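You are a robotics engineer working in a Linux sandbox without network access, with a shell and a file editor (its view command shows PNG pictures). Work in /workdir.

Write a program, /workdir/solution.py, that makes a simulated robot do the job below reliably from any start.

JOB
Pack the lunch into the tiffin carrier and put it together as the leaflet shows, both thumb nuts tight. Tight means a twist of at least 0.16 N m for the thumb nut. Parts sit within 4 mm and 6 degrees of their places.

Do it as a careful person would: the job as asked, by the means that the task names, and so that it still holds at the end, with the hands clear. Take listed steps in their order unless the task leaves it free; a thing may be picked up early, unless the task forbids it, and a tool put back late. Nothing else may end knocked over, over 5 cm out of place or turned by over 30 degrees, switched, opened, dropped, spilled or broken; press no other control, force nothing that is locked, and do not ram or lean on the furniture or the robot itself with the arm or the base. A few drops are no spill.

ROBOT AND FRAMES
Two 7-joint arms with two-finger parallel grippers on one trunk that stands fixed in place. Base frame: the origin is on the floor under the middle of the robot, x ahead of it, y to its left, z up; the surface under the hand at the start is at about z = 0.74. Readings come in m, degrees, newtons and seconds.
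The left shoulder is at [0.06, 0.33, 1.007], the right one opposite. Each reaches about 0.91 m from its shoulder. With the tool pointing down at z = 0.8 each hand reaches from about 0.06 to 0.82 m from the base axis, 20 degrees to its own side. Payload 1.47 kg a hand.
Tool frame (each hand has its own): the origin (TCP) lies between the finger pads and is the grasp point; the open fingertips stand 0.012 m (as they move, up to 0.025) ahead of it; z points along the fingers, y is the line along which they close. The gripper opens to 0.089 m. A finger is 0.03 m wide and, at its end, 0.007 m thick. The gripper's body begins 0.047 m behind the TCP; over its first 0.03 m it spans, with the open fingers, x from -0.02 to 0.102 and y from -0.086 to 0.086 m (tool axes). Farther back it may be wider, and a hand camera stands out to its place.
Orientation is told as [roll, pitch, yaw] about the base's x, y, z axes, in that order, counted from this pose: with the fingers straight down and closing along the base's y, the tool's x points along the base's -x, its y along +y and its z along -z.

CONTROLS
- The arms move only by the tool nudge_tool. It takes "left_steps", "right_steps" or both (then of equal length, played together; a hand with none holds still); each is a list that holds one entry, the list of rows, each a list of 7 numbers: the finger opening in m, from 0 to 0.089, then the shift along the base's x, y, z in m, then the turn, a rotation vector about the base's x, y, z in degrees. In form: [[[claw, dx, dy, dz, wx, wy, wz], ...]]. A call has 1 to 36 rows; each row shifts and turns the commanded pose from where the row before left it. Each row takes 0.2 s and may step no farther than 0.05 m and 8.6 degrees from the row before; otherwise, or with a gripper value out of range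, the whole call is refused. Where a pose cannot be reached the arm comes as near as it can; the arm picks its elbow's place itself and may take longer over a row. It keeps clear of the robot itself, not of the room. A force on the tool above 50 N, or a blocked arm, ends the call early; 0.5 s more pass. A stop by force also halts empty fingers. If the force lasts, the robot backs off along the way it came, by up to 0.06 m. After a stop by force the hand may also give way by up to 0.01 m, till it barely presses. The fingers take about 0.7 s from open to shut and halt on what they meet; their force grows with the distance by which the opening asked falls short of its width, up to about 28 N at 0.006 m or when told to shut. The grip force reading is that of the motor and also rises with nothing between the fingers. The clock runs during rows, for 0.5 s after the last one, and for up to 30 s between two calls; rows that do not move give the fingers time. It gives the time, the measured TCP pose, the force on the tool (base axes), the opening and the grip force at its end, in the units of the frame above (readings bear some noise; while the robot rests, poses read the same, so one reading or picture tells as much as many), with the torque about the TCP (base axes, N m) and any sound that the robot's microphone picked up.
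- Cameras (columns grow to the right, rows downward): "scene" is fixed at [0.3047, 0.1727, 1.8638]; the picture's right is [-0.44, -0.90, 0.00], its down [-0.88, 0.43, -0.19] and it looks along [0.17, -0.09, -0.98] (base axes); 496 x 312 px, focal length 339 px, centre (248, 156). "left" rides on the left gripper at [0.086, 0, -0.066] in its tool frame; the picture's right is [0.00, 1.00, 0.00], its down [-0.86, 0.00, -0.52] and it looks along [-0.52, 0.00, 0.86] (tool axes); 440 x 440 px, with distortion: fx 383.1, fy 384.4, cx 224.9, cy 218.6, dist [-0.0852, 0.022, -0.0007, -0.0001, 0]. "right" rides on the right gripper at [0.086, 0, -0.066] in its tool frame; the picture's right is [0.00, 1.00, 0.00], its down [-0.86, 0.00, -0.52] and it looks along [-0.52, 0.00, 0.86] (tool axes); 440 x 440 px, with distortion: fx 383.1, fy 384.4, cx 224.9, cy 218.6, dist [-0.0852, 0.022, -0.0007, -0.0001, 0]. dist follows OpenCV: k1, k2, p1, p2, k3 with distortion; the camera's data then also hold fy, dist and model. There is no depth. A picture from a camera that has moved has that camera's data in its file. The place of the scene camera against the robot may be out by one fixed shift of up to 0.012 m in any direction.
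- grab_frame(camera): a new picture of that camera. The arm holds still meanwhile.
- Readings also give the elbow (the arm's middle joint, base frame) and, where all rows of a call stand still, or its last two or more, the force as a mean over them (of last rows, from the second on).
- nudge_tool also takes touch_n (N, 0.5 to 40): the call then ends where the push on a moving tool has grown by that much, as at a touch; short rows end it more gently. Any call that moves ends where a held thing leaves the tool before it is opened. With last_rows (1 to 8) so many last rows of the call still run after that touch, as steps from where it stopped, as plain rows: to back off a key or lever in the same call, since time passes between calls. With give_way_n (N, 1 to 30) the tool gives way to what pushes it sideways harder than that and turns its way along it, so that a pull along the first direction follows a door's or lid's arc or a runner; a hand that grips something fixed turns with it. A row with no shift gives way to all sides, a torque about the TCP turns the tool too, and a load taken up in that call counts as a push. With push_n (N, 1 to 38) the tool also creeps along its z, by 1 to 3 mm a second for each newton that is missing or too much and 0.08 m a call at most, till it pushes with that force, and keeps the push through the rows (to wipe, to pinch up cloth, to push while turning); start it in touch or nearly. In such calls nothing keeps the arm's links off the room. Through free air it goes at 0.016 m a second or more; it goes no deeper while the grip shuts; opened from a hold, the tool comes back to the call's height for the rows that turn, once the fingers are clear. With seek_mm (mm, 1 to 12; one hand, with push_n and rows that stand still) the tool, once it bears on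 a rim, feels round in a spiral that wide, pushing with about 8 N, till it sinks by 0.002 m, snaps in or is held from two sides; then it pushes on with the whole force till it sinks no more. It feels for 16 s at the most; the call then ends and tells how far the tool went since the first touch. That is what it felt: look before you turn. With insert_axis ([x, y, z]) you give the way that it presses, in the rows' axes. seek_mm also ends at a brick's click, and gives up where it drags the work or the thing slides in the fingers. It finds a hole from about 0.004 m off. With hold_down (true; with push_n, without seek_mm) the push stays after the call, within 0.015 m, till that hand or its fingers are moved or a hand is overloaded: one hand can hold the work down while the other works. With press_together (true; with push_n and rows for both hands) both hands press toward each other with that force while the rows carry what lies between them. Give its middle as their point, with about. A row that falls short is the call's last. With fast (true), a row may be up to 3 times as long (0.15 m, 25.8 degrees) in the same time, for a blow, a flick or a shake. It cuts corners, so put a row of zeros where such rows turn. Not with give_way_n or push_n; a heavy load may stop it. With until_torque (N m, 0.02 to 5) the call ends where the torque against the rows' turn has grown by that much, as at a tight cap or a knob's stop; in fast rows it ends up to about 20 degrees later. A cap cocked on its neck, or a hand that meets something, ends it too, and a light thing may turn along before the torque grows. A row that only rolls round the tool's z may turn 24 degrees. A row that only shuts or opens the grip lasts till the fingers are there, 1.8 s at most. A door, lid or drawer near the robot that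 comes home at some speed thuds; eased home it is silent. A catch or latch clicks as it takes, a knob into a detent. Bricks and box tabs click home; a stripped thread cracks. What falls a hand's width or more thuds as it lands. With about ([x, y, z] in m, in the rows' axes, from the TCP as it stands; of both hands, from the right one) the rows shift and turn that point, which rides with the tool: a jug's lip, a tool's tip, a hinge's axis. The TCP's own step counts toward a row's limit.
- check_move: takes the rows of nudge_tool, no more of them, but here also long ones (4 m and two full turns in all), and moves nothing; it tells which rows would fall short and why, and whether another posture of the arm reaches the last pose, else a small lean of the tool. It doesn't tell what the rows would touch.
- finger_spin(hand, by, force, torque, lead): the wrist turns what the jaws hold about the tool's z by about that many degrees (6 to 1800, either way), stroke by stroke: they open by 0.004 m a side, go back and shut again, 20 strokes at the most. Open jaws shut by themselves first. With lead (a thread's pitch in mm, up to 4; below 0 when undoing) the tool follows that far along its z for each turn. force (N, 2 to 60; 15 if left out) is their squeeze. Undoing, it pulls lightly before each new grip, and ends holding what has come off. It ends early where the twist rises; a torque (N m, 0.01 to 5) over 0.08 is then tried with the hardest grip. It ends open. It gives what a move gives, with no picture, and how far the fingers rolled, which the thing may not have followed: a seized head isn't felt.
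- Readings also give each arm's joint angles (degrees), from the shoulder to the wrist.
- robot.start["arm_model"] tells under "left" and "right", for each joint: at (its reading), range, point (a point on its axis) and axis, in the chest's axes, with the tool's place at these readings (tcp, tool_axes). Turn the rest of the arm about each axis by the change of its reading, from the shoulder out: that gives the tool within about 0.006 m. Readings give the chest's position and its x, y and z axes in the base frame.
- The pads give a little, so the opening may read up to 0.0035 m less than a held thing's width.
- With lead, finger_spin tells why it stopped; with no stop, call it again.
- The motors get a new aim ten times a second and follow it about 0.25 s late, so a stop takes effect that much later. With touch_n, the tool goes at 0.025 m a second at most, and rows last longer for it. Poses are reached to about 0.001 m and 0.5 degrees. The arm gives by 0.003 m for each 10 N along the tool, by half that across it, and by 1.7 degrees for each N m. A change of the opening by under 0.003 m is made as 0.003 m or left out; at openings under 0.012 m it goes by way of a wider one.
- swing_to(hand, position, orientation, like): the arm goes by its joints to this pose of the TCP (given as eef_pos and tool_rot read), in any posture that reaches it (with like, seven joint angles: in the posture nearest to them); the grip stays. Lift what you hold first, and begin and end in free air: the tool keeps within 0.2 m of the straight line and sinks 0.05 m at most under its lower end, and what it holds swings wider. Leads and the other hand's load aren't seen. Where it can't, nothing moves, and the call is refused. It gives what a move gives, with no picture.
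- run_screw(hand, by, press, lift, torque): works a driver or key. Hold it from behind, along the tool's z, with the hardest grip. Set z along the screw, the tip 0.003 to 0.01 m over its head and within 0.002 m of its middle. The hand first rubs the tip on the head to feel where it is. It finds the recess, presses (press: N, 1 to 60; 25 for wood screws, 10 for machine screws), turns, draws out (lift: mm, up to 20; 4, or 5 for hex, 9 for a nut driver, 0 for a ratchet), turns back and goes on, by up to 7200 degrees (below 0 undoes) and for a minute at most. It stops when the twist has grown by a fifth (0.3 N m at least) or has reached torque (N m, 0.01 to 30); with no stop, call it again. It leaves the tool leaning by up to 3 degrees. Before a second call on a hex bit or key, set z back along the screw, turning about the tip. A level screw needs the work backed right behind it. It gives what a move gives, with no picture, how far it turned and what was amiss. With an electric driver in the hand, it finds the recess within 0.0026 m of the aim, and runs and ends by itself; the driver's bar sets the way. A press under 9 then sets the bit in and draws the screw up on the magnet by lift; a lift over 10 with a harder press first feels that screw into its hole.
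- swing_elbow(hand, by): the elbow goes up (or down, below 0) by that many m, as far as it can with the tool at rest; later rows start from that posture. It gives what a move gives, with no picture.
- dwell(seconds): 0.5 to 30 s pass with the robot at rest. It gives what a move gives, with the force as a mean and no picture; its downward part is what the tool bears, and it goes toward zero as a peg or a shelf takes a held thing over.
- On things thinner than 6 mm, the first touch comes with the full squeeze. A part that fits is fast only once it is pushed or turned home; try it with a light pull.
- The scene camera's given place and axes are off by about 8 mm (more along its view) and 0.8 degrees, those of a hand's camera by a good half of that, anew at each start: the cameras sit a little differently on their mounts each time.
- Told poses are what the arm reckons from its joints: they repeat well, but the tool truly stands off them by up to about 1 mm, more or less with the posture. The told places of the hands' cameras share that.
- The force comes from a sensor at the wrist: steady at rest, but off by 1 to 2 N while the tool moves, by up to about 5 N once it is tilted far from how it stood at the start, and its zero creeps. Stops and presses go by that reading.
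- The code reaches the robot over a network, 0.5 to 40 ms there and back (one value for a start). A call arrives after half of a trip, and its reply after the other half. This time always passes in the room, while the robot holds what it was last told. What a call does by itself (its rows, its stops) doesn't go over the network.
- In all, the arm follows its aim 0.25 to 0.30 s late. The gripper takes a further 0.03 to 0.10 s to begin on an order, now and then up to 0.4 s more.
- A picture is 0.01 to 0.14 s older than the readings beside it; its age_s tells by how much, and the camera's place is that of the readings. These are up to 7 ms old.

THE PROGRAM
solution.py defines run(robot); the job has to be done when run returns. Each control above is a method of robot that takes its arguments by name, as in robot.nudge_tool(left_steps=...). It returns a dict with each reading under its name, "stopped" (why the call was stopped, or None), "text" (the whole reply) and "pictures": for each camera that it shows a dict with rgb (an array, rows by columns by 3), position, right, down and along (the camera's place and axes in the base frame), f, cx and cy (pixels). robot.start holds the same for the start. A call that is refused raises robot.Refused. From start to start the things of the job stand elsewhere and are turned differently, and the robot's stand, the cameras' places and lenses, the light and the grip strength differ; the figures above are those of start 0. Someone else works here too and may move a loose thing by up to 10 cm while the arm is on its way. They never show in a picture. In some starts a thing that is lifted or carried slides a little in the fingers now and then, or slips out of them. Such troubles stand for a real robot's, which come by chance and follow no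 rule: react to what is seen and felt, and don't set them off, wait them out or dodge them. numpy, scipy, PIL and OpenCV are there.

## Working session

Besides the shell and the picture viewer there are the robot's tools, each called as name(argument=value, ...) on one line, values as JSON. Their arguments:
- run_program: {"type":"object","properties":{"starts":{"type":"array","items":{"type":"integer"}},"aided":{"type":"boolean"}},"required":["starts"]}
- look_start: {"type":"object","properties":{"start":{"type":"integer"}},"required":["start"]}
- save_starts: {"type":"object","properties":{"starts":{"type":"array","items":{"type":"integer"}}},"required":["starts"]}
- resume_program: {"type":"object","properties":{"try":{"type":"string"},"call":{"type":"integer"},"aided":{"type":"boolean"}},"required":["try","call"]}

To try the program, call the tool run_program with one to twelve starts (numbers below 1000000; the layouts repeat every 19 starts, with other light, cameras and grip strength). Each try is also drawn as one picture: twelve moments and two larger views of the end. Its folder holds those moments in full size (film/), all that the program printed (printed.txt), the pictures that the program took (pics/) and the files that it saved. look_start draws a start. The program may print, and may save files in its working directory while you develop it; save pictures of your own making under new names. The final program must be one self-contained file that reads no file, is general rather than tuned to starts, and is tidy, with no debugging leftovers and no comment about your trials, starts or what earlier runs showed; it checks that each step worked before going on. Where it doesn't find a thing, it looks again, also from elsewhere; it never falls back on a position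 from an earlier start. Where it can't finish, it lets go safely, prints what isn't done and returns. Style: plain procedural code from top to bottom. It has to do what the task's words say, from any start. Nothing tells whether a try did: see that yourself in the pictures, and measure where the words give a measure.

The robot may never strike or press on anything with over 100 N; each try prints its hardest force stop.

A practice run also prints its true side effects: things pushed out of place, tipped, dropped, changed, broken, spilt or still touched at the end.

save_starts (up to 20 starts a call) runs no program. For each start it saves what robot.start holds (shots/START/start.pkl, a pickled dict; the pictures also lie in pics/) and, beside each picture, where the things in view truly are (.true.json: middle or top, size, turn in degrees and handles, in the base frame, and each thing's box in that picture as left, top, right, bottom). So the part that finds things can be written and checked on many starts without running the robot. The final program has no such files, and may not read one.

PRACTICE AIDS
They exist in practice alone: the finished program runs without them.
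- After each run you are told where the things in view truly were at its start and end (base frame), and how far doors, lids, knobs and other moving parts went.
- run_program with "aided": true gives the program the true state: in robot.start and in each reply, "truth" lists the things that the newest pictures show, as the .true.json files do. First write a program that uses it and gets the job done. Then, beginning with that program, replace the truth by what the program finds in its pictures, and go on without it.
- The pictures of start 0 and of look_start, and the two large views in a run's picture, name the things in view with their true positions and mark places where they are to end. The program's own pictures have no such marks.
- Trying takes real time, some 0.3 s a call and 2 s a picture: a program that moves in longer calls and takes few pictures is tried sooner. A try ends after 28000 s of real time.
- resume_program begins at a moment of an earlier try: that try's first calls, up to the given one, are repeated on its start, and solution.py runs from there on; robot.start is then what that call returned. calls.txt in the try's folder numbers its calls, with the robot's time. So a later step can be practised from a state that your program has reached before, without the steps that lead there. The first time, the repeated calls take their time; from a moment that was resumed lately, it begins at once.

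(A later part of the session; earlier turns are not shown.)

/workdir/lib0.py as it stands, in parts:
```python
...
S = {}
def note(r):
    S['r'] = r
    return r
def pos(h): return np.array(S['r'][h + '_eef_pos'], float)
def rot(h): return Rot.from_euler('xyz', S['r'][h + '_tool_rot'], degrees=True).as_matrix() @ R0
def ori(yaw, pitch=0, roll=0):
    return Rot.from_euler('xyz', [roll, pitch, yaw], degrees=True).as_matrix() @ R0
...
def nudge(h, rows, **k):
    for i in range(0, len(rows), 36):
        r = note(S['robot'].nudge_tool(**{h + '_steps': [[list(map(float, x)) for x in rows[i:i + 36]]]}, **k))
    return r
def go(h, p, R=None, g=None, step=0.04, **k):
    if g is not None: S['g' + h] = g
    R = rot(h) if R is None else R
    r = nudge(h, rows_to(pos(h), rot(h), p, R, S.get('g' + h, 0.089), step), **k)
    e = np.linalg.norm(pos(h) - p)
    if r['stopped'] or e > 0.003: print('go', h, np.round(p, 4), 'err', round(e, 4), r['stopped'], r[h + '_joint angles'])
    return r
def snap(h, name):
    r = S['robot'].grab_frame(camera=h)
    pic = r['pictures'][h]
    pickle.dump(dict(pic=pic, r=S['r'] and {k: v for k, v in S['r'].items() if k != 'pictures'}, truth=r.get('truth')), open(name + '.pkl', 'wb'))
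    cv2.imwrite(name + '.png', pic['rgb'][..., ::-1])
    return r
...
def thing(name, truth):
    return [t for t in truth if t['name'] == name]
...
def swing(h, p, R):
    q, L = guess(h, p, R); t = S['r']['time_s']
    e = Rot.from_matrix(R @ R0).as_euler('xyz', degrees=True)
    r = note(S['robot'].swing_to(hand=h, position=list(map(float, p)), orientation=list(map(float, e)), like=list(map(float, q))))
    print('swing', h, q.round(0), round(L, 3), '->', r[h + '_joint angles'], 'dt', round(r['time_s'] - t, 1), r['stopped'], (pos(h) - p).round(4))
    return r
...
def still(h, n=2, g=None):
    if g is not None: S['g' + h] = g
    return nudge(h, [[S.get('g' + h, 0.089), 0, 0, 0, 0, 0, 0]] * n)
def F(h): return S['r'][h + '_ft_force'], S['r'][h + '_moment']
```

View /workdir/v/a.png

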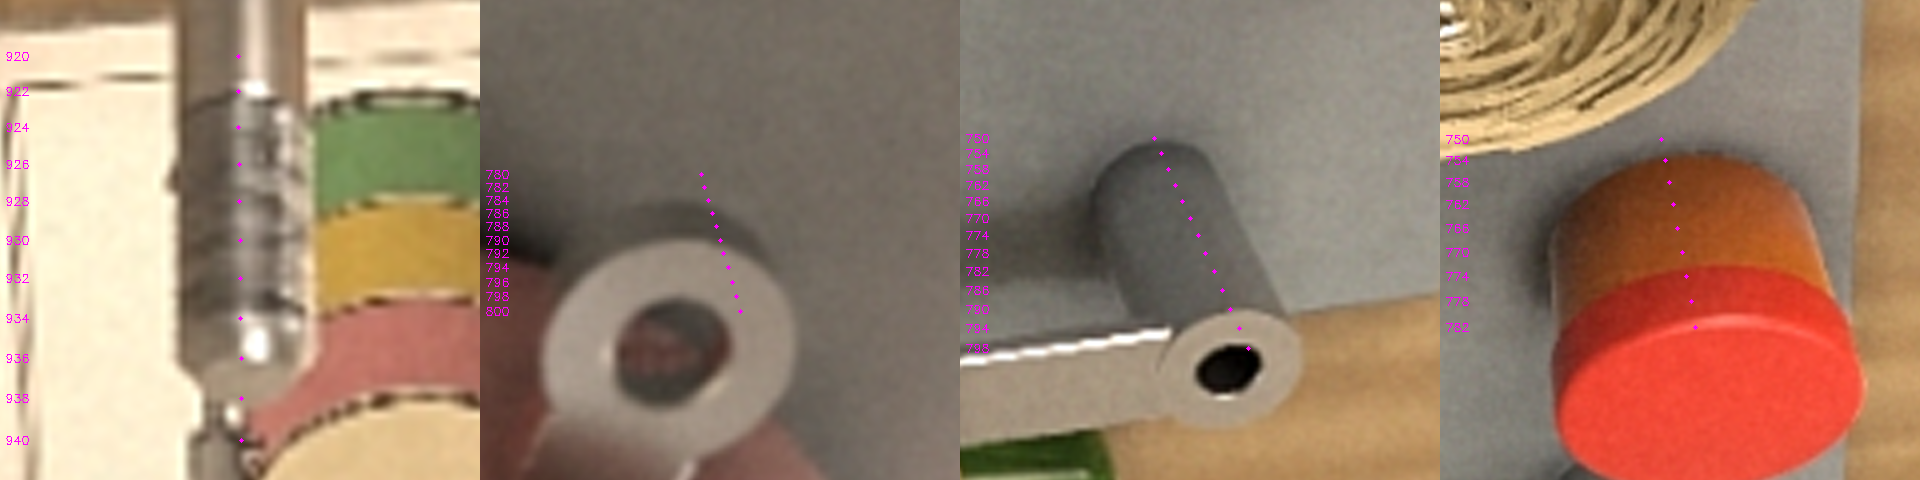

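```bash
cd /workdir; ls
cat lib0.py > solution.py; cat >> solution.py <<'EOF'
def cen(name,k=0):
    t=thing(name,S['r']['truth'])[k]; return np.array(t['centre']),t['yaw']
def ax(y): a=np.radians(y); return np.array([np.cos(a),np.sin(a),0])
def Z(z): return np.array([0,0,z])
def fine(h,p,R=None):
    go(h,p,R); still(h,1)
    e=np.array(p)-pos(h)
    if np.linalg.norm(e)>0.0004: nudge(h,[[S['g'+h],*e,0,0,0],[S['g'+h]]+[0]*6])
def rep(h,tag,*names): print(tag,pos(h),'gap',S['r'][h+'_finger_gap'],S['r'][h+'_grip_force'],F(h),[[(t['centre'],t['yaw'],t['tilt']) for t in thing(n,S['r']['truth'])] for n in names],S['r']['stopped'] and S['r']['stopped'][:70])
def tier(name,level,yaw):
    h='left'; c,y=cen(name); y=y+180*round((yaw-y)/180)
    p=c+ax(y+90)*0.0595; p[2]=0.809
    swing(h,[p[0],p[1],1.02],ori(y)); still(h,1,0.022); go(h,p+Z(0.03)); fine(h,p); still(h,3,0); rep(h,'shut',name); snap(h,name[:4]+'_shut')
    go(h,[p[0],p[1],1.015]); still(h,1); rep(h,'up',name)
    c2,y2=cen(name); fc,fy=cen('tiffin frame')
    dy=(fy-y2+90)%180-90
    if dy>0: dy-=180
    Rz=Rot.from_euler('z',dy,degrees=True).as_matrix()
    q=fc+Rz@(pos(h)-c2); q[2]=1.015
    go(h,q,Rz@rot(h)); q[2]=0.962; fine(h,q); rep(h,'above',name,'tiffin frame'); snap(h,name[:4]+'_above')
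    q[2]=0.94; r=go(h,q,step=0.002,touch_n=2.5); rep(h,'on',name,'tiffin frame')
    if r['stopped']: raise SystemExit
    q[2]=0.79+level*0.05; r=go(h,q,step=0.005,touch_n=4); rep(h,'home',name,'tiffin frame'); snap(h,name[:4]+'_home')
    still(h,3,0.018); go(h,[q[0],q[1],1.0]); rep(h,'done',name,'tiffin frame'); print(thing(name,S['r']['truth']))
def parcel(k,side):
    h='right'; c,y=cen('sticky rice parcel',k); y=y+180*round((180-y)/180)
    p=c.copy(); p[2]=0.772
    swing(h,[p[0],p[1],1.0],ori(y)); still(h,1,0.07); go(h,p+Z(0.08)); still(h,1); snap(h,f'parcel{k}_pre'); fine(h,p)
    for g in (0.058,0.055,0.052,0.049): still(h,3,g); rep(h,'shut%s'%g,'sticky rice parcel')
    go(h,[p[0],p[1],1.0]); still(h,1); rep(h,'up','sticky rice parcel'); snap(h,f'parcel{k}_up')
    fc,fy=cen('green tier'); fy=fy+180*round((90-fy)/180)+(180 if side<0 else 0)
    u=ax(fy); q=fc+u*0.0285; q[2]=1.0
    R=Rot.from_rotvec(u*np.radians(6)).as_matrix()@ori(fy+180)
    swing(h,q,R); q=q-R[:,2]*0.018; q[2]=0.81; fine(h,q); rep(h,'low','sticky rice parcel','tiffin frame'); snap(h,f'parcel{k}_low')
    q[2]=0.77; go(h,q,step=0.002,touch_n=2.5); rep(h,'down','sticky rice parcel','tiffin frame','green tier')
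    still(h,3,0.057); rep(h,'open','sticky rice parcel'); q[2]=1.0; go(h,q); rep(h,'done','sticky rice parcel','tiffin frame','green tier'); snap(h,f'parcel{k}_done')
def run(robot):
    S['robot'] = robot; note(robot.start)
    swing('right', [0.42,-0.25,1.0], ori(195))
    robot.grab_frame(camera='scene')
    still('left')
    tier('green tier',0,180)
    swing('left',[0.4,0.42,1.02],ori(180)); robot.grab_frame(camera='scene'); still('right')
    parcel(0,1); robot.grab_frame(camera='scene'); still('right'); parcel(1,-1)
    swing('right', [0.42,-0.25,1.0], ori(195))
EOF
```

```text
g1.py
g2.py
geo.py
kin.py
lib0.py
mont.py
mount7.pkl
pics
runs
shots
solution.py
start0
v
vis0.py
```

run_program(starts=[7], aided=true)

```text
start 7: the program ran to its end; ended at 108 s after 77 calls; force stops 0; side effects: none; picture: runs/008_start7/film.png
truly, at the start (base frame, m): tiffin frame middle [0.504, 0.11, 0.838], turned -88.0 degrees; green tier middle [0.351, 0.474, 0.776], turned 180.0 degrees; yellow tier middle [0.355, 0.298, 0.776], turned 166.0 degrees; pink tier middle [0.531, 0.395, 0.776], turned 90.0 degrees; sticky rice parcel middle [0.391, 0.026, 0.754], turned 115.0 degrees; dressing pot middle [0.497, -0.037, 0.765], turned 150.0 degrees; sticky rice parcel middle [0.617, -0.087, 0.754], turned 176.0 degrees; peanut pot middle [0.618, -0.217, 0.755], turned -71.0 degrees; noodle salad helping middle [0.42, -0.065, 0.765], turned 90.0 degrees; tiffin lid middle [0.46, -0.23, 0.764], turned 90.0 degrees; carrying handle middle [0.565, -0.13, 0.788], turned 90.0 degrees; thumb nut middle [0.634, 0.225, 0.747], turned 141.0 degrees; thumb nut middle [0.324, -0.336, 0.747], turned 106.0 degrees; lunch board middle [0.44, -0.16, 0.745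], turned -90.0 degrees; tier board middle [0.431, 0.396, 0.745], turned -90.0 degrees; tiffin leaflet middle [0.792, 0.117, 0.873], turned -82.0 degrees
truly, at the end (base frame, m): tiffin frame middle [0.504, 0.11, 0.838], turned -88.0 degrees; green tier middle [0.504, 0.109, 0.771], turned 92.0 degrees; yellow tier middle [0.355, 0.298, 0.776], turned 166.0 degrees; pink tier middle [0.531, 0.395, 0.776], turned 90.0 degrees; sticky rice parcel middle [0.504, 0.136, 0.766], turned -88.0 degrees; dressing pot middle [0.497, -0.037, 0.765], turned 150.0 degrees; sticky rice parcel middle [0.505, 0.08, 0.766], turned 92.0 degrees; peanut pot middle [0.618, -0.217, 0.755], turned -71.0 degrees; noodle salad helping middle [0.42, -0.065, 0.765], turned 90.0 degrees; tiffin lid middle [0.46, -0.23, 0.764], turned 90.0 degrees; carrying handle middle [0.565, -0.13, 0.788], turned 90.0 degrees; thumb nut middle [0.634, 0.225, 0.747], turned 141.0 degrees; thumb nut middle [0.324, -0.336, 0.747], turned 106.0 degrees; lunch board middle [0.44, -0.16, 0.745], turned -90.0 degrees; tier board middle [0.431, 0.396, 0.745], turned -90.0 degrees
, -88.0, 0), ([0.617, -0.087, 0.754], 176.0, 0)], [([0.504, 0.11, 0.838], -88.0, 0)], [([0.505, 0.109, 0.771], 92.0, 0)]] None
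swing right [24. 27.  0. 75.  0. 78. 28.] 0.583 -> [23.9, 27.2, -0.5, 75.0, 0.0, 77.9, 27.6] dt 2.3 None [-0.0001 -0.0008 -0.0003]
shut0.058 [ 0.6168 -0.0869  0.7715] gap 0.0584 0.0 ([0.2, -0.2, -0.2], [0.05, 0.04, 0.0]) [[([0.505, 0.137, 0.766], -88.0, 0), ([0.617, -0.087, 0.754], 176.0, 0)]] None
shut0.055 [ 0.6168 -0.0868  0.7715] gap 0.0552 0.0 ([0.0, -0.4, 0.1], [0.07, 0.0, 0.0]) [[([0.505, 0.137, 0.766], -88.0, 0), ([0.617, -0.087, 0.754], 176.0, 0)]] None
shut0.052 [ 0.6168 -0.0868  0.7716] gap 0.0524 0.1 ([0.1, -0.4, 0.0], [0.09, 0.03, 0.0]) [[([0.505, 0.137, 0.766], -88.0, 0), ([0.617, -0.087, 0.754], 176.0, 0)]] None
shut0.049 [ 0.6168 -0.0868  0.7718] gap 0.0504 4.8 ([0.0, -0.5, 0.0], [0.08, 0.03, 0.0]) [[([0.505, 0.137, 0.766], -88.0, 0), ([0.617, -0.087, 0.754], 176.0, 0)]] None
up [ 0.6171 -0.0871  0.9997] gap 0.0504 4.2 ([0.0, -0.3, -0.6], [0.06, 0.01, 0.0]) [[([0.505, 0.137, 0.766], -88.0, 0), ([0.617, -0.087, 0.982], 176.0, 0)]] None
swing right [ 44.  22.   0.  83.   0.  70. 132.] 0.562 -> [46.1, 22.5, -2.6, 83.2, -3.2, 69.9, 132.6] dt 2.9 None [-0.0001  0.0003 -0.0005]
low [0.5038 0.0803 0.8105] gap 0.0504 4.9 ([0.2, -0.2, -0.7], [0.03, 0.04, 0.0]) [[([0.505, 0.137, 0.766], -88.0, 0), ([0.506, 0.08, 0.793], 92.0, 6)], [([0.504, 0.11, 0.838], -88.0, 0)]] None
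go right [0.5041 0.0805 0.77  ] err 0.0161 stopped in row 14 (right hand): the force on the tool changed by as much as was asked; the commanded pose now lies on the row's line, as far along as the tool got [46.2, 35.7, -2.8, 99.5, -3.5, 40.5, 134.3]
down [0.5042 0.0802 0.7861] gap 0.0504 4.5 ([0.1, 0.0, 0.1], [0.04, 0.02, 0.0]) [[([0.505, 0.137, 0.766], -88.0, 0), ([0.506, 0.08, 0.768], 92.0, 6)], [([0.504, 0.11, 0.838], -88.0, 0)], [([0.505, 0.109, 0.771], 92.0, 0)]] stopped in row 14 (right hand): the force on the tool changed by as mu
open [0.5042 0.0802 0.7861] gap 0.0573 0.0 ([0.1, -0.2, -0.1], [0.04, 0.02, 0.01]) [[([0.504, 0.136, 0.766], -88.0, 0), ([0.505, 0.08, 0.766], 92.0, 0)]] None
done [0.5036 0.0798 0.9992] gap 0.0573 0.1 ([0.5, -0.6, -0.1], [0.09, 0.08, 0.01]) [[([0.504, 0.136, 0.766], -88.0, 0), ([0.505, 0.08, 0.766], 92.0, 0)], [([0.504, 0.11, 0.838], -88.0, 0)], [([0.504, 0.109, 0.771], 92.0, 0)]] None
swing right [ 13. -21.   0. 132.   0.  69.  -2.] 0.379 -> [13.0, -20.8, -0.4, 132.2, -0.1, 68.5, -2.4] dt 3.5 None [-0.0001  0.0002  0.    ]
```

```bash
cd /workdir; d=$(ls -d runs/*|tail -1); grep -v '^swing\|^go ' $d/printed.txt | cut -c1-260 | head -24
```

```text
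shut [0.3512 0.4154 0.8095] gap 0.006 22.5 ([0.2, 0.2, 0.0], [0.0, -0.07, -0.01]) [[([0.351, 0.475, 0.776], 180.0, 0)]] None
up [0.3513 0.4125 1.015 ] gap 0.006 22.1 ([-0.2, -0.2, -1.3], [-0.06, -0.02, 0.0]) [[([0.351, 0.472, 0.981], 180.0, 0)]] None
above [0.4442 0.1078 0.962 ] gap 0.006 22.5 ([0.3, 0.0, -1.6], [0.01, 0.14, -0.01]) [[([0.504, 0.11, 0.928], 92.0, 1)], [([0.504, 0.11, 0.838], -88.0, 0)]] None
on [0.4441 0.1076 0.9398] gap 0.006 22.4 ([0.3, -0.1, -1.3], [0.01, 0.15, 0.0]) [[([0.503, 0.11, 0.906], 92.0, 1)], [([0.504, 0.11, 0.838], -88.0, 0)]] None
home [0.4452 0.1072 0.8043] gap 0.006 22.2 ([0.1, -0.3, 0.1], [-0.02, 0.0, -0.02]) [[([0.505, 0.11, 0.771], 92.0, 0)], [([0.504, 0.11, 0.838], -88.0, 0)]] stopped in row 30 (left hand): the force on the tool changed by as muc
done [0.4445 0.1079 0.9995] gap 0.0181 0.0 ([0.0, 0.0, 0.1], [-0.01, 0.01, -0.01]) [[([0.505, 0.109, 0.771], 92.0, 0)], [([0.504, 0.11, 0.838], -88.0, 0)]] None
[{'name': 'green tier', 'centre': [0.505, 0.109, 0.771], 'size': [0.172, 0.126, 0.052], 'yaw': 92.0, 'tilt': 0, 'foot_top_z': [0.745, 0.797]}]
shut0.058 [0.391  0.0262 0.7715] gap 0.058 0.1 ([0.3, -0.4, 0.1], [0.06, 0.04, 0.0]) [[([0.391, 0.026, 0.754], 115.0, 0), ([0.617, -0.087, 0.754], 176.0, 0)]] None
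shut0.055 [0.391  0.0262 0.7714] gap 0.0547 0.1 ([0.3, -0.6, 0.1], [0.09, 0.05, 0.0]) [[([0.391, 0.026, 0.754], 115.0, 0), ([0.617, -0.087, 0.754], 176.0, 0)]] None
shut0.052 [0.391  0.0262 0.7715] gap 0.0519 0.2 ([0.2, -0.5, -0.1], [0.08, 0.05, 0.0]) [[([0.391, 0.026, 0.754], 115.0, 0), ([0.617, -0.087, 0.754], 176.0, 0)]] None
shut0.049 [0.391  0.0262 0.7717] gap 0.0504 4.2 ([0.1, -0.4, -0.1], [0.07, 0.01, 0.0]) [[([0.391, 0.026, 0.754], 115.0, 0), ([0.617, -0.087, 0.754], 176.0, 0)]] None
up [0.3908 0.0266 0.999 ] gap 0.0504 4.4 ([0.1, -0.2, -0.5], [0.03, 0.03, 0.0]) [[([0.391, 0.026, 0.981], 115.0, 0), ([0.617, -0.087, 0.754], 176.0, 0)]] None
low [0.5063 0.1366 0.8101] gap 0.0504 3.8 ([0.0, -0.3, -0.3], [0.05, 0.01, -0.01]) [[([0.505, 0.136, 0.792], -88.0, 6), ([0.617, -0.087, 0.754], 176.0, 0)], [([0.504, 0.11, 0.838], -88.0, 0)]] None
down [0.5065 0.1369 0.7862] gap 0.0504 3.8 ([0.1, 0.0, 0.5], [0.04, 0.0, -0.01]) [[([0.505, 0.137, 0.768], -88.0, 6), ([0.617, -0.087, 0.754], 176.0, 0)], [([0.504, 0.11, 0.838], -88.0, 0)], [([0.505, 0.109, 0.771], 92.0, 0)]] stopped in row 15 (right hand): t
open [0.5065 0.137  0.7862] gap 0.0573 0.0 ([0.2, -0.3, 0.2], [0.06, 0.04, -0.01]) [[([0.505, 0.137, 0.766], -88.0, 0), ([0.617, -0.087, 0.754], 176.0, 0)]] None
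done [0.5049 0.1375 1.0001] gap 0.0573 0.0 ([0.1, -0.5, 0.2], [0.07, 0.03, -0.01]) [[([0.505, 0.137, 0.766], -88.0, 0), ([0.617, -0.087, 0.754], 176.0, 0)], [([0.504, 0.11, 0.838], -88.0, 0)], [([0.505, 0.109, 0.771], 92.0, 0)]] None
shut0.058 [ 0.6168 -0.0869  0.7715] gap 0.0584 0.0 ([0.2, -0.2, -0.2], [0.05, 0.04, 0.0]) [[([0.505, 0.137, 0.766], -88.0, 0), ([0.617, -0.087, 0.754], 176.0, 0)]] None
shut0.055 [ 0.6168 -0.0868  0.7715] gap 0.0552 0.0 ([0.0, -0.4, 0.1], [0.07, 0.0, 0.0]) [[([0.505, 0.137, 0.766], -88.0, 0), ([0.617, -0.087, 0.754], 176.0, 0)]] None
shut0.052 [ 0.6168 -0.0868  0.7716] gap 0.0524 0.1 ([0.1, -0.4, 0.0], [0.09, 0.03, 0.0]) [[([0.505, 0.137, 0.766], -88.0, 0), ([0.617, -0.087, 0.754], 176.0, 0)]] None
shut0.049 [ 0.6168 -0.0868  0.7718] gap 0.0504 4.8 ([0.0, -0.5, 0.0], [0.08, 0.03, 0.0]) [[([0.505, 0.137, 0.766], -88.0, 0), ([0.617, -0.087, 0.754], 176.0, 0)]] None
up [ 0.6171 -0.0871  0.9997] gap 0.0504 4.2 ([0.0, -0.3, -0.6], [0.06, 0.01, 0.0]) [[([0.505, 0.137, 0.766], -88.0, 0), ([0.617, -0.087, 0.982], 176.0, 0)]] None
low [0.5038 0.0803 0.8105] gap 0.0504 4.9 ([0.2, -0.2, -0.7], [0.03, 0.04, 0.0]) [[([0.505, 0.137, 0.766], -88.0, 0), ([0.506, 0.08, 0.793], 92.0, 6)], [([0.504, 0.11, 0.838], -88.0, 0)]] None
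down [0.5042 0.0802 0.7861] gap 0.0504 4.5 ([0.1, 0.0, 0.1], [0.04, 0.02, 0.0]) [[([0.505, 0.137, 0.766], -88.0, 0), ([0.506, 0.08, 0.768], 92.0, 6)], [([0.504, 0.11, 0.838], -88.0, 0)], [([0.505, 0.109, 0.771], 92.0, 0)]] stopped in row 14 (right hand): the f
open [0.5042 0.0802 0.7861] gap 0.0573 0.0 ([0.1, -0.2, -0.1], [0.04, 0.02, 0.01]) [[([0.504, 0.136, 0.766], -88.0, 0), ([0.505, 0.08, 0.766], 92.0, 0)]] None
```

```bash
cd /workdir; python3 - <<'EOF'
s=open('solution.py').read()
s=s[:s.index('def run(robot)')]
s+='''
def fine(h,p,R=None):
    go(h,p,R); still(h,1); es=[]
    for _ in range(3):
        e=np.array(p)-pos(h); es.append((e*1000).round(1))
        if np.linalg.norm(e)<0.0003: break
        nudge(h,[[S['g'+h],*e,0,0,0],[S['g'+h]]+[0]*6])
    print('fine',*es)
def dz(h,d,step=0.04,**k):
    n=int(np.ceil(abs(d)/step)); return nudge(h,[[S['g'+h],0,0,d/n,0,0,0]]*n,**k)
def see(): S['robot'].grab_frame(camera='scene'); still('right',1)
def pot(name,side):
    h='right'; c,y=cen(name); p=c+Z(0.025)
    swing(h,[p[0],p[1],1.0],ori(180)); still(h,1,0.06); go(h,p+Z(0.08)); still(h,1); snap(h,name[:3]+'_pre'); fine(h,p)
    for g in (0.043,0.040,0.037): still(h,3,g); rep(h,'shut%s'%g,name)
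    go(h,[p[0],p[1],1.0]); still(h,1); snap(h,name[:3]+'_up')
    fc,fy=cen('yellow tier'); fy=fy+180*round((90-fy)/180)+(180 if side<0 else 0)
    q=fc+ax(fy)*0.028; q[2]=1.0
    swing(h,q,ori(fy+180)); q[2]=0.86; fine(h,q)
    dz(h,-0.03,0.002,touch_n=2.5); rep(h,'down',name,'yellow tier')
    still(h,3,0.048); dz(h,0.16); rep(h,'done',name); snap(h,name[:3]+'_done')
def simple(name,up,g0,gs,zlow,travel,yaw,push=3):
    h='right'; c,y=cen(name); p=c+Z(up); y=y+180*round((yaw-y)/180)
    swing(h,[p[0],p[1],1.03],ori(y)); still(h,1,g0); go(h,p+Z(0.08)); still(h,1); snap(h,name[-4:]+'_pre'); fine(h,p)
    for g in gs: still(h,3,g); rep(h,'shut%s'%g,name)
    go(h,[p[0],p[1],1.03]); still(h,1); snap(h,name[-4:]+'_up'); rep(h,'up',name)
    fc,fy=cen('tiffin frame'); fy=fy+180*round((yaw-fy)/180)
    off=pos(h)-cen(name)[0]
    q=fc.copy(); q[2]=1.03
    go(h,q,ori(fy)); q[2]=zlow; fine(h,q);  snap(h,name[-4:]+'_low'); rep(h,'low',name)
    dz(h,-travel,0.002,touch_n=push); rep(h,'down',name,'tiffin frame')
    dz(h,-0.004,0.001,touch_n=10); rep(h,'pressed',name,'tiffin frame')
    still(h,3,g0); dz(h,0.06); rep(h,'done',name); print(thing(name,S['r']['truth'])); snap(h,name[-4:]+'_done')
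def run(robot):
    S['robot'] = robot; note(robot.start); see()
    tier('yellow tier',1,180)
    swing('left',[0.4,0.42,1.02],ori(180)); see()
    pot('dressing pot',1); see(); pot('peanut pot',-1)
    swing('right', [0.42,-0.25,1.0], ori(195)); see()
    tier('pink tier',2,90)
    swing('left',[0.4,0.42,1.02],ori(180)); see()
    simple('noodle salad helping',0.014,0.075,(0.056,0.053,0.05,0.047),0.91,0.04,270); see()
    simple('tiffin lid',0.024,0.04,(0,),0.945,0.03,270); see()
    simple('carrying handle',0.044,0.04,(0,),1.025,0.07,270)
    swing('right', [0.42,-0.25,1.0], ori(195)); see()
'''
open('solution.py','w').write(s)
EOF
sed -i 's/    if dy>0: dy-=180/    if dy>10: dy-=180/' solution.py
```

```text
(no output)
```

resume_program(try="008_start7", call=77, aided=true)

```text
start 7: the program ran to its end; ended at 346 s after 194 calls; force stops 0; side effects: none; picture: runs/009_start7/film.png
truly, at the start (base frame, m): tiffin frame middle [0.504, 0.11, 0.838], turned -88.0 degrees; green tier middle [0.351, 0.474, 0.776], turned 180.0 degrees; yellow tier middle [0.355, 0.298, 0.776], turned 166.0 degrees; pink tier middle [0.531, 0.395, 0.776], turned 90.0 degrees; sticky rice parcel middle [0.391, 0.026, 0.754], turned 115.0 degrees; dressing pot middle [0.497, -0.037, 0.765], turned 150.0 degrees; sticky rice parcel middle [0.617, -0.087, 0.754], turned 176.0 degrees; peanut pot middle [0.618, -0.217, 0.755], turned -71.0 degrees; noodle salad helping middle [0.42, -0.065, 0.765], turned 90.0 degrees; tiffin lid middle [0.46, -0.23, 0.764], turned 90.0 degrees; carrying handle middle [0.565, -0.13, 0.788], turned 90.0 degrees; thumb nut middle [0.634, 0.225, 0.747], turned 141.0 degrees; thumb nut middle [0.324, -0.336, 0.747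], turned 106.0 degrees; lunch board middle [0.44, -0.16, 0.745], turned -90.0 degrees; tier board middle [0.431, 0.396, 0.745], turned -90.0 degrees; tiffin leaflet middle [0.792, 0.117, 0.873], turned -82.0 degrees
truly, at the end (base frame, m): tiffin frame middle [0.504, 0.111, 0.838], turned -88.0 degrees; green tier middle [0.504, 0.112, 0.771], turned 92.0 degrees; yellow tier middle [0.505, 0.112, 0.819], turned 93.0 degrees; pink tier middle [0.504, 0.111, 0.867], turned 92.0 degrees; tiffin lid middle [0.503, 0.111, 0.901], turned 91.0 degrees; carrying handle middle [0.504, 0.111, 0.921], turned 92.0 degrees; thumb nut middle [0.634, 0.225, 0.747], turned 141.0 degrees; thumb nut middle [0.324, -0.336, 0.747], turned 106.0 degrees; lunch board middle [0.44, -0.16, 0.745], turned -90.0 degrees; tier board middle [0.431, 0.396, 0.745], turned -90.0 degrees
 0.4]
shut0 [ 0.4597 -0.2299  0.7888] gap 0.0209 22.9 ([0.1, -0.5, 3.6], [0.06, 0.05, 0.04]) [[([0.46, -0.23, 0.764], 90.0, 0)]] None
up [ 0.4591 -0.2303  1.0294] gap 0.0209 23.0 ([0.1, -0.7, -0.7], [0.11, 0.01, 0.0]) [[([0.459, -0.23, 1.005], 90.0, 0)]] None
fine [ 0.3 -0.3  0.4] [ 0.2 -0.5 -0.6] [-0.8  0.2 -0.2]
low [0.504  0.1114 0.9449] gap 0.0209 23.0 ([0.6, -0.6, -0.5], [0.09, 0.08, 0.0]) [[([0.504, 0.112, 0.921], 92.0, 0)]] None
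down [0.5037 0.1111 0.9257] gap 0.0209 22.5 ([0.4, -0.2, 0.2], [0.09, -0.03, 0.01]) [[([0.504, 0.111, 0.901], 92.0, 0)], [([0.504, 0.111, 0.838], -88.0, 0)]] stopped in row 12 (right hand): the force on the tool changed by as mu
pressed [0.5039 0.1112 0.9257] gap 0.0209 23.1 ([-0.9, -2.0, 6.1], [0.0, 0.13, -0.01]) [[([0.504, 0.111, 0.901], 91.0, 0)], [([0.504, 0.111, 0.838], -88.0, 0)]] None
done [0.5032 0.1109 0.9808] gap 0.0396 0.0 ([0.8, -0.4, 0.3], [0.07, 0.12, 0.0]) [[([0.503, 0.111, 0.901], 92.0, 0)]] None
[{'name': 'tiffin lid', 'centre': [0.503, 0.111, 0.901], 'size': [0.125, 0.125, 0.029], 'yaw': 92.0, 'tilt': 0, 'foot_top_z': [0.887, 0.916]}]
swing right [ 22.  13.   0.  91.   0.  77. -68.] 0.54 -> [20.2, 12.8, 1.8, 90.6, -0.4, 76.6, -68.2] dt 2.1 None [-0.0003  0.0017  0.0001]
fine [ 0.  -0.1 -0.1]
shut0 [ 0.5649 -0.1299  0.8322] gap 0.0155 23.1 ([0.5, -0.6, 0.4], [0.19, 0.09, 0.0]) [[([0.565, -0.13, 0.788], 90.0, 0)]] None
up [ 0.5649 -0.1297  1.0301] gap 0.0155 22.5 ([0.2, -0.8, -0.8], [0.13, 0.03, 0.0]) [[([0.565, -0.129, 0.986], 90.0, 0)]] None
fine [ 0.1 -0.1 -0.8] [-0.1 -0.3  0.8] [-0.5  0.4 -0.3]
low [0.5039 0.1112 1.0251] gap 0.0155 23.0 ([0.4, -0.5, -0.5], [0.08, 0.07, 0.0]) [[([0.504, 0.112, 0.981], 92.0, 0)]] None
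down [0.5042 0.1107 0.9651] gap 0.0155 23.0 ([0.8, -0.3, 0.2], [0.03, 0.06, 0.04]) [[([0.504, 0.111, 0.921], 92.0, 0)], [([0.504, 0.111, 0.838], -88.0, 0)]] stopped in row 33 (right hand): the force on the tool changed by as mu
pressed [0.5042 0.1108 0.9651] gap 0.0155 22.8 ([0.0, -1.9, 5.4], [-0.04, 0.16, 0.04]) [[([0.504, 0.111, 0.921], 92.0, 0)], [([0.504, 0.111, 0.838], -88.0, 0)]] None
done [0.5031 0.1107 1.0213] gap 0.0396 0.1 ([0.5, 0.0, 0.3], [0.01, 0.09, 0.0]) [[([0.504, 0.111, 0.921], 92.0, 0)]] None
[{'name': 'carrying handle', 'centre': [0.504, 0.111, 0.921], 'size': [0.172, 0.018, 0.076], 'yaw': 92.0, 'tilt': 0, 'foot_top_z': [0.883, 0.959]}]
swing right [ 13. -21.   0. 132.   0.  69.  -2.] 0.379 -> [12.8, -20.8, -0.3, 132.2, 0.0, 68.5, -2.4] dt 2.2 None [-0.0004 -0.0002  0.0003]
```

```bash
cd /workdir; d=$(ls -d runs/*|tail -1); grep -v '^swing\|^go ' $d/printed.txt | cut -c1-230 | head -70
```

```text
fine [0.4 0.3 0.1] [-0.9 -0.  -0.1] [0.4 0.2 0.1]
shut [0.3408 0.2409 0.809 ] gap 0.006 22.1 ([0.1, 0.1, 0.5], [-0.01, -0.01, 0.01]) [[([0.355, 0.299, 0.776], 166.0, 0)]] None
up [0.3405 0.24   1.015 ] gap 0.006 22.2 ([0.4, -0.1, -1.2], [-0.08, 0.09, 0.0]) [[([0.355, 0.298, 0.981], 166.0, 1)]] None
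fine [ 0.7 -0.8 -0.2] [-0.2 -0.4  0.4] [-0.2  1.2 -0.1]
above [0.4444 0.1083 0.9624] gap 0.006 22.7 ([0.1, 0.0, -1.0], [0.0, 0.12, 0.0]) [[([0.504, 0.11, 0.929], 92.0, 1)], [([0.504, 0.11, 0.838], -88.0, 0)]] None
on [0.444  0.1083 0.9391] gap 0.006 22.7 ([0.3, 0.0, -1.1], [0.0, 0.14, 0.01]) [[([0.503, 0.11, 0.905], 92.0, 1)], [([0.504, 0.11, 0.838], -88.0, 0)]] None
home [0.4451 0.1079 0.8518] gap 0.006 22.5 ([0.7, 0.0, 0.5], [-0.02, 0.09, 0.01]) [[([0.504, 0.11, 0.819], 92.0, 0)], [([0.504, 0.11, 0.838], -88.0, 0)]] stopped in row 20 (left hand): the force on the tool changed by as muc
done [0.4441 0.1086 1.    ] gap 0.0181 0.0 ([0.1, -0.2, 0.6], [0.03, 0.02, 0.0]) [[([0.504, 0.11, 0.819], 92.0, 0)], [([0.504, 0.11, 0.838], -88.0, 0)]] None
[{'name': 'yellow tier', 'centre': [0.504, 0.11, 0.819], 'size': [0.172, 0.126, 0.052], 'yaw': 92.0, 'tilt': 0, 'foot_top_z': [0.793, 0.845]}]
fine [-1.7 -0.4 -3.3] [-1.8 -0.2 -1.5] [-0.6  0.6 -0.2]
shut0.043 [ 0.4932 -0.0364  0.7847] gap 0.0433 0.0 ([0.4, -0.3, -0.2], [0.05, 0.07, 0.01]) [[([0.497, -0.037, 0.765], 149.0, 0)]] None
shut0.04 [ 0.4932 -0.0363  0.785 ] gap 0.0416 22.4 ([0.4, -0.5, 0.1], [0.08, 0.08, 0.01]) [[([0.497, -0.036, 0.765], 150.0, 0)]] None
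shut0.037 [ 0.4932 -0.0363  0.785 ] gap 0.0416 21.9 ([0.4, -0.5, 0.1], [0.1, 0.06, 0.01]) [[([0.497, -0.036, 0.765], 150.0, 0)]] None
fine [-0.6  0.3 -0.1] [ 0.6 -0.  -0.2] [ 0.5 -0.  -0.2]
down [0.5036 0.1404 0.8351] gap 0.0416 22.4 ([0.2, -0.3, 0.9], [0.06, 0.05, 0.01]) [[([0.504, 0.144, 0.816], -118.0, 0)], [([0.504, 0.112, 0.819], 93.0, 0)]] stopped in row 15 (right hand): the force on the tool changed by as mu
done [0.5026 0.1403 0.9957] gap 0.048 0.1 ([-0.1, -0.3, -0.1], [0.06, 0.01, 0.01]) [[([0.504, 0.144, 0.815], -118.0, 0)]] None
fine [ 0.2 -0.3  0.5] [ 0.1 -0.3  0.5] [-0.9  0.4 -0.6]
shut0.043 [ 0.6176 -0.2169  0.7796] gap 0.0428 0.0 ([0.1, -0.4, -0.2], [0.07, 0.02, 0.0]) [[([0.618, -0.217, 0.755], -71.0, 0)]] None
shut0.04 [ 0.6176 -0.2169  0.7798] gap 0.0416 22.0 ([0.3, -0.5, -0.3], [0.08, 0.05, 0.0]) [[([0.618, -0.217, 0.756], -71.0, 0)]] None
shut0.037 [ 0.6176 -0.2169  0.7798] gap 0.0416 22.4 ([0.4, -0.3, 0.1], [0.04, 0.07, 0.01]) [[([0.618, -0.217, 0.756], -71.0, 0)]] None
fine [-0.3  0.1 -0.1] [ 0.7 -0.4  0. ] [-0.1  0.   0.1]
down [0.5057 0.0836 0.84  ] gap 0.0416 22.0 ([0.4, -0.2, 0.4], [0.07, 0.05, 0.01]) [[([0.506, 0.083, 0.816], -158.0, 0)], [([0.504, 0.112, 0.819], 93.0, 0)]] stopped in row 12 (right hand): the force on the tool changed by as mu
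done [0.5059 0.0838 1.0002] gap 0.048 0.2 ([0.2, -0.5, 0.0], [0.08, 0.05, 0.0]) [[([0.506, 0.083, 0.815], -158.0, 0)]] None
fine [ 0.3  0.1 -0.3] [ 0.3  0.1 -0.3] [-0.3 -0.9  0.6]
shut [0.4719 0.3941 0.8092] gap 0.006 22.4 ([-0.2, 0.1, 0.3], [-0.01, -0.04, 0.0]) [[([0.531, 0.395, 0.776], 89.0, 0)]] None
up [0.4706 0.396  1.0147] gap 0.006 22.3 ([-0.1, 0.0, -0.9], [-0.01, 0.07, -0.01]) [[([0.53, 0.396, 0.981], 89.0, 1)]] None
fine [-0.  -0.4  0. ] [-0.  -0.4  0. ] [-0.3  0.9  0. ]
above [0.4445 0.1087 0.9624] gap 0.006 22.8 ([0.1, -0.3, -1.3], [0.04, 0.1, -0.01]) [[([0.504, 0.112, 0.929], 92.0, 1)], [([0.504, 0.111, 0.838], -88.0, 0)]] None
on [0.4449 0.1071 0.9393] gap 0.006 22.6 ([0.0, 0.1, -1.1], [-0.02, 0.08, -0.01]) [[([0.504, 0.111, 0.906], 92.0, 1)], [([0.504, 0.111, 0.838], -88.0, 0)]] None
home [0.4446 0.1074 0.9001] gap 0.006 22.3 ([0.1, -0.4, 1.0], [0.06, 0.05, 0.0]) [[([0.504, 0.111, 0.867], 92.0, 0)], [([0.504, 0.111, 0.838], -88.0, 0)]] stopped in row 10 (left hand): the force on the tool changed by as muc
done [0.4443 0.1084 0.9994] gap 0.0181 0.1 ([0.4, -0.3, 0.2], [0.05, 0.07, -0.02]) [[([0.504, 0.111, 0.867], 92.0, 0)], [([0.504, 0.111, 0.838], -88.0, 0)]] None
[{'name': 'pink tier', 'centre': [0.504, 0.111, 0.867], 'size': [0.172, 0.126, 0.052], 'yaw': 92.0, 'tilt': 0, 'foot_top_z': [0.841, 0.893]}]
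fine [0.  0.1 0.2]
shut0.056 [ 0.42   -0.065   0.7788] gap 0.056 0.0 ([0.0, -0.3, 0.1], [0.05, 0.01, 0.0]) [[([0.42, -0.065, 0.765], 90.0, 0)]] None
shut0.053 [ 0.42   -0.065   0.7788] gap 0.0532 0.0 ([-0.1, -0.3, 0.2], [0.05, 0.01, 0.0]) [[([0.42, -0.065, 0.765], 90.0, 0)]] None
shut0.05 [ 0.42   -0.065   0.7791] gap 0.0517 3.9 ([0.2, -0.4, 0.4], [0.07, 0.06, 0.01]) [[([0.42, -0.065, 0.765], 90.0, 0)]] stopped in row 3 (right hand): the held thing left the tool; the comma
shut0.047 [ 0.42   -0.065   0.7793] gap 0.0496 6.7 ([0.0, -0.6, 0.7], [0.04, 0.03, 0.0]) [[([0.42, -0.065, 0.765], 90.0, 0)]] None
up [ 0.4199 -0.065   1.0298] gap 0.0496 7.7 ([0.2, -0.3, -0.7], [0.05, 0.05, 0.0]) [[([0.42, -0.065, 1.015], 90.0, 0)]] None
fine [ 0.  -0.7  0.7] [0.8 0.1 0.1] [0.8 0.1 0.2]
low [0.5046 0.1109 0.9103] gap 0.0496 7.8 ([0.3, -0.7, -0.5], [0.1, 0.05, 0.0]) [[([0.505, 0.111, 0.896], 92.0, 0)]] None
down [0.5052 0.1113 0.8773] gap 0.0496 9.0 ([0.2, -0.7, 0.1], [0.12, 0.04, 0.0]) [[([0.506, 0.111, 0.863], 92.0, 0)], [([0.504, 0.111, 0.838], -88.0, 0)]] stopped in row 19 (right hand): the force on the tool changed by as mu
pressed [0.5055 0.1115 0.8773] gap 0.0496 9.3 ([-1.3, -2.5, 5.8], [0.06, 0.15, 0.0]) [[([0.506, 0.112, 0.863], 92.0, 0)], [([0.504, 0.111, 0.838], -88.0, 0)]] None
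done [0.5052 0.1111 0.9321] gap 0.0752 0.1 ([0.5, -0.7, -0.4], [0.1, 0.08, 0.01]) [[([0.506, 0.112, 0.863], 92.0, 0)]] None
[{'name': 'noodle salad helping', 'centre': [0.506, 0.112, 0.863], 'size': [0.088, 0.053, 0.03], 'yaw': 92.0, 'tilt': 0, 'foot_top_z': [0.848, 0.878]}]
fine [-0.1  0.6  0.1] [-0.3  0.5  0. ] [ 0.  -1.   0.4]
shut0 [ 0.4597 -0.2299  0.7888] gap 0.0209 22.9 ([0.1, -0.5, 3.6], [0.06, 0.05, 0.04]) [[([0.46, -0.23, 0.764], 90.0, 0)]] None
up [ 0.4591 -0.2303  1.0294] gap 0.0209 23.0 ([0.1, -0.7, -0.7], [0.11, 0.01, 0.0]) [[([0.459, -0.23, 1.005], 90.0, 0)]] None
fine [ 0.3 -0.3  0.4] [ 0.2 -0.5 -0.6] [-0.8  0.2 -0.2]
low [0.504  0.1114 0.9449] gap 0.0209 23.0 ([0.6, -0.6, -0.5], [0.09, 0.08, 0.0]) [[([0.504, 0.112, 0.921], 92.0, 0)]] None
down [0.5037 0.1111 0.9257] gap 0.0209 22.5 ([0.4, -0.2, 0.2], [0.09, -0.03, 0.01]) [[([0.504, 0.111, 0.901], 92.0, 0)], [([0.504, 0.111, 0.838], -88.0, 0)]] stopped in row 12 (right hand): the force on the tool changed by as mu
pressed [0.5039 0.1112 0.9257] gap 0.0209 23.1 ([-0.9, -2.0, 6.1], [0.0, 0.13, -0.01]) [[([0.504, 0.111, 0.901], 91.0, 0)], [([0.504, 0.111, 0.838], -88.0, 0)]] None
done [0.5032 0.1109 0.9808] gap 0.0396 0.0 ([0.8, -0.4, 0.3], [0.07, 0.12, 0.0]) [[([0.503, 0.111, 0.901], 92.0, 0)]] None
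[{'name': 'tiffin lid', 'centre': [0.503, 0.111, 0.901], 'size': [0.125, 0.125, 0.029], 'yaw': 92.0, 'tilt': 0, 'foot_top_z': [0.887, 0.916]}]
fine [ 0.  -0.1 -0.1]
shut0 [ 0.5649 -0.1299  0.8322] gap 0.0155 23.1 ([0.5, -0.6, 0.4], [0.19, 0.09, 0.0]) [[([0.565, -0.13, 0.788], 90.0, 0)]] None
up [ 0.5649 -0.1297  1.0301] gap 0.0155 22.5 ([0.2, -0.8, -0.8], [0.13, 0.03, 0.0]) [[([0.565, -0.129, 0.986], 90.0, 0)]] None
fine [ 0.1 -0.1 -0.8] [-0.1 -0.3  0.8] [-0.5  0.4 -0.3]
low [0.5039 0.1112 1.0251] gap 0.0155 23.0 ([0.4, -0.5, -0.5], [0.08, 0.07, 0.0]) [[([0.504, 0.112, 0.981], 92.0, 0)]] None
down [0.5042 0.1107 0.9651] gap 0.0155 23.0 ([0.8, -0.3, 0.2], [0.03, 0.06, 0.04]) [[([0.504, 0.111, 0.921], 92.0, 0)], [([0.504, 0.111, 0.838], -88.0, 0)]] stopped in row 33 (right hand): the force on the tool changed by as mu
pressed [0.5042 0.1108 0.9651] gap 0.0155 22.8 ([0.0, -1.9, 5.4], [-0.04, 0.16, 0.04]) [[([0.504, 0.111, 0.921], 92.0, 0)], [([0.504, 0.111, 0.838], -88.0, 0)]] None
done [0.5031 0.1107 1.0213] gap 0.0396 0.1 ([0.5, 0.0, 0.3], [0.01, 0.09, 0.0]) [[([0.504, 0.111, 0.921], 92.0, 0)]] None
[{'name': 'carrying handle', 'centre': [0.504, 0.111, 0.921], 'size': [0.172, 0.018, 0.076], 'yaw': 92.0, 'tilt': 0, 'foot_top_z': [0.883, 0.959]}]
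```

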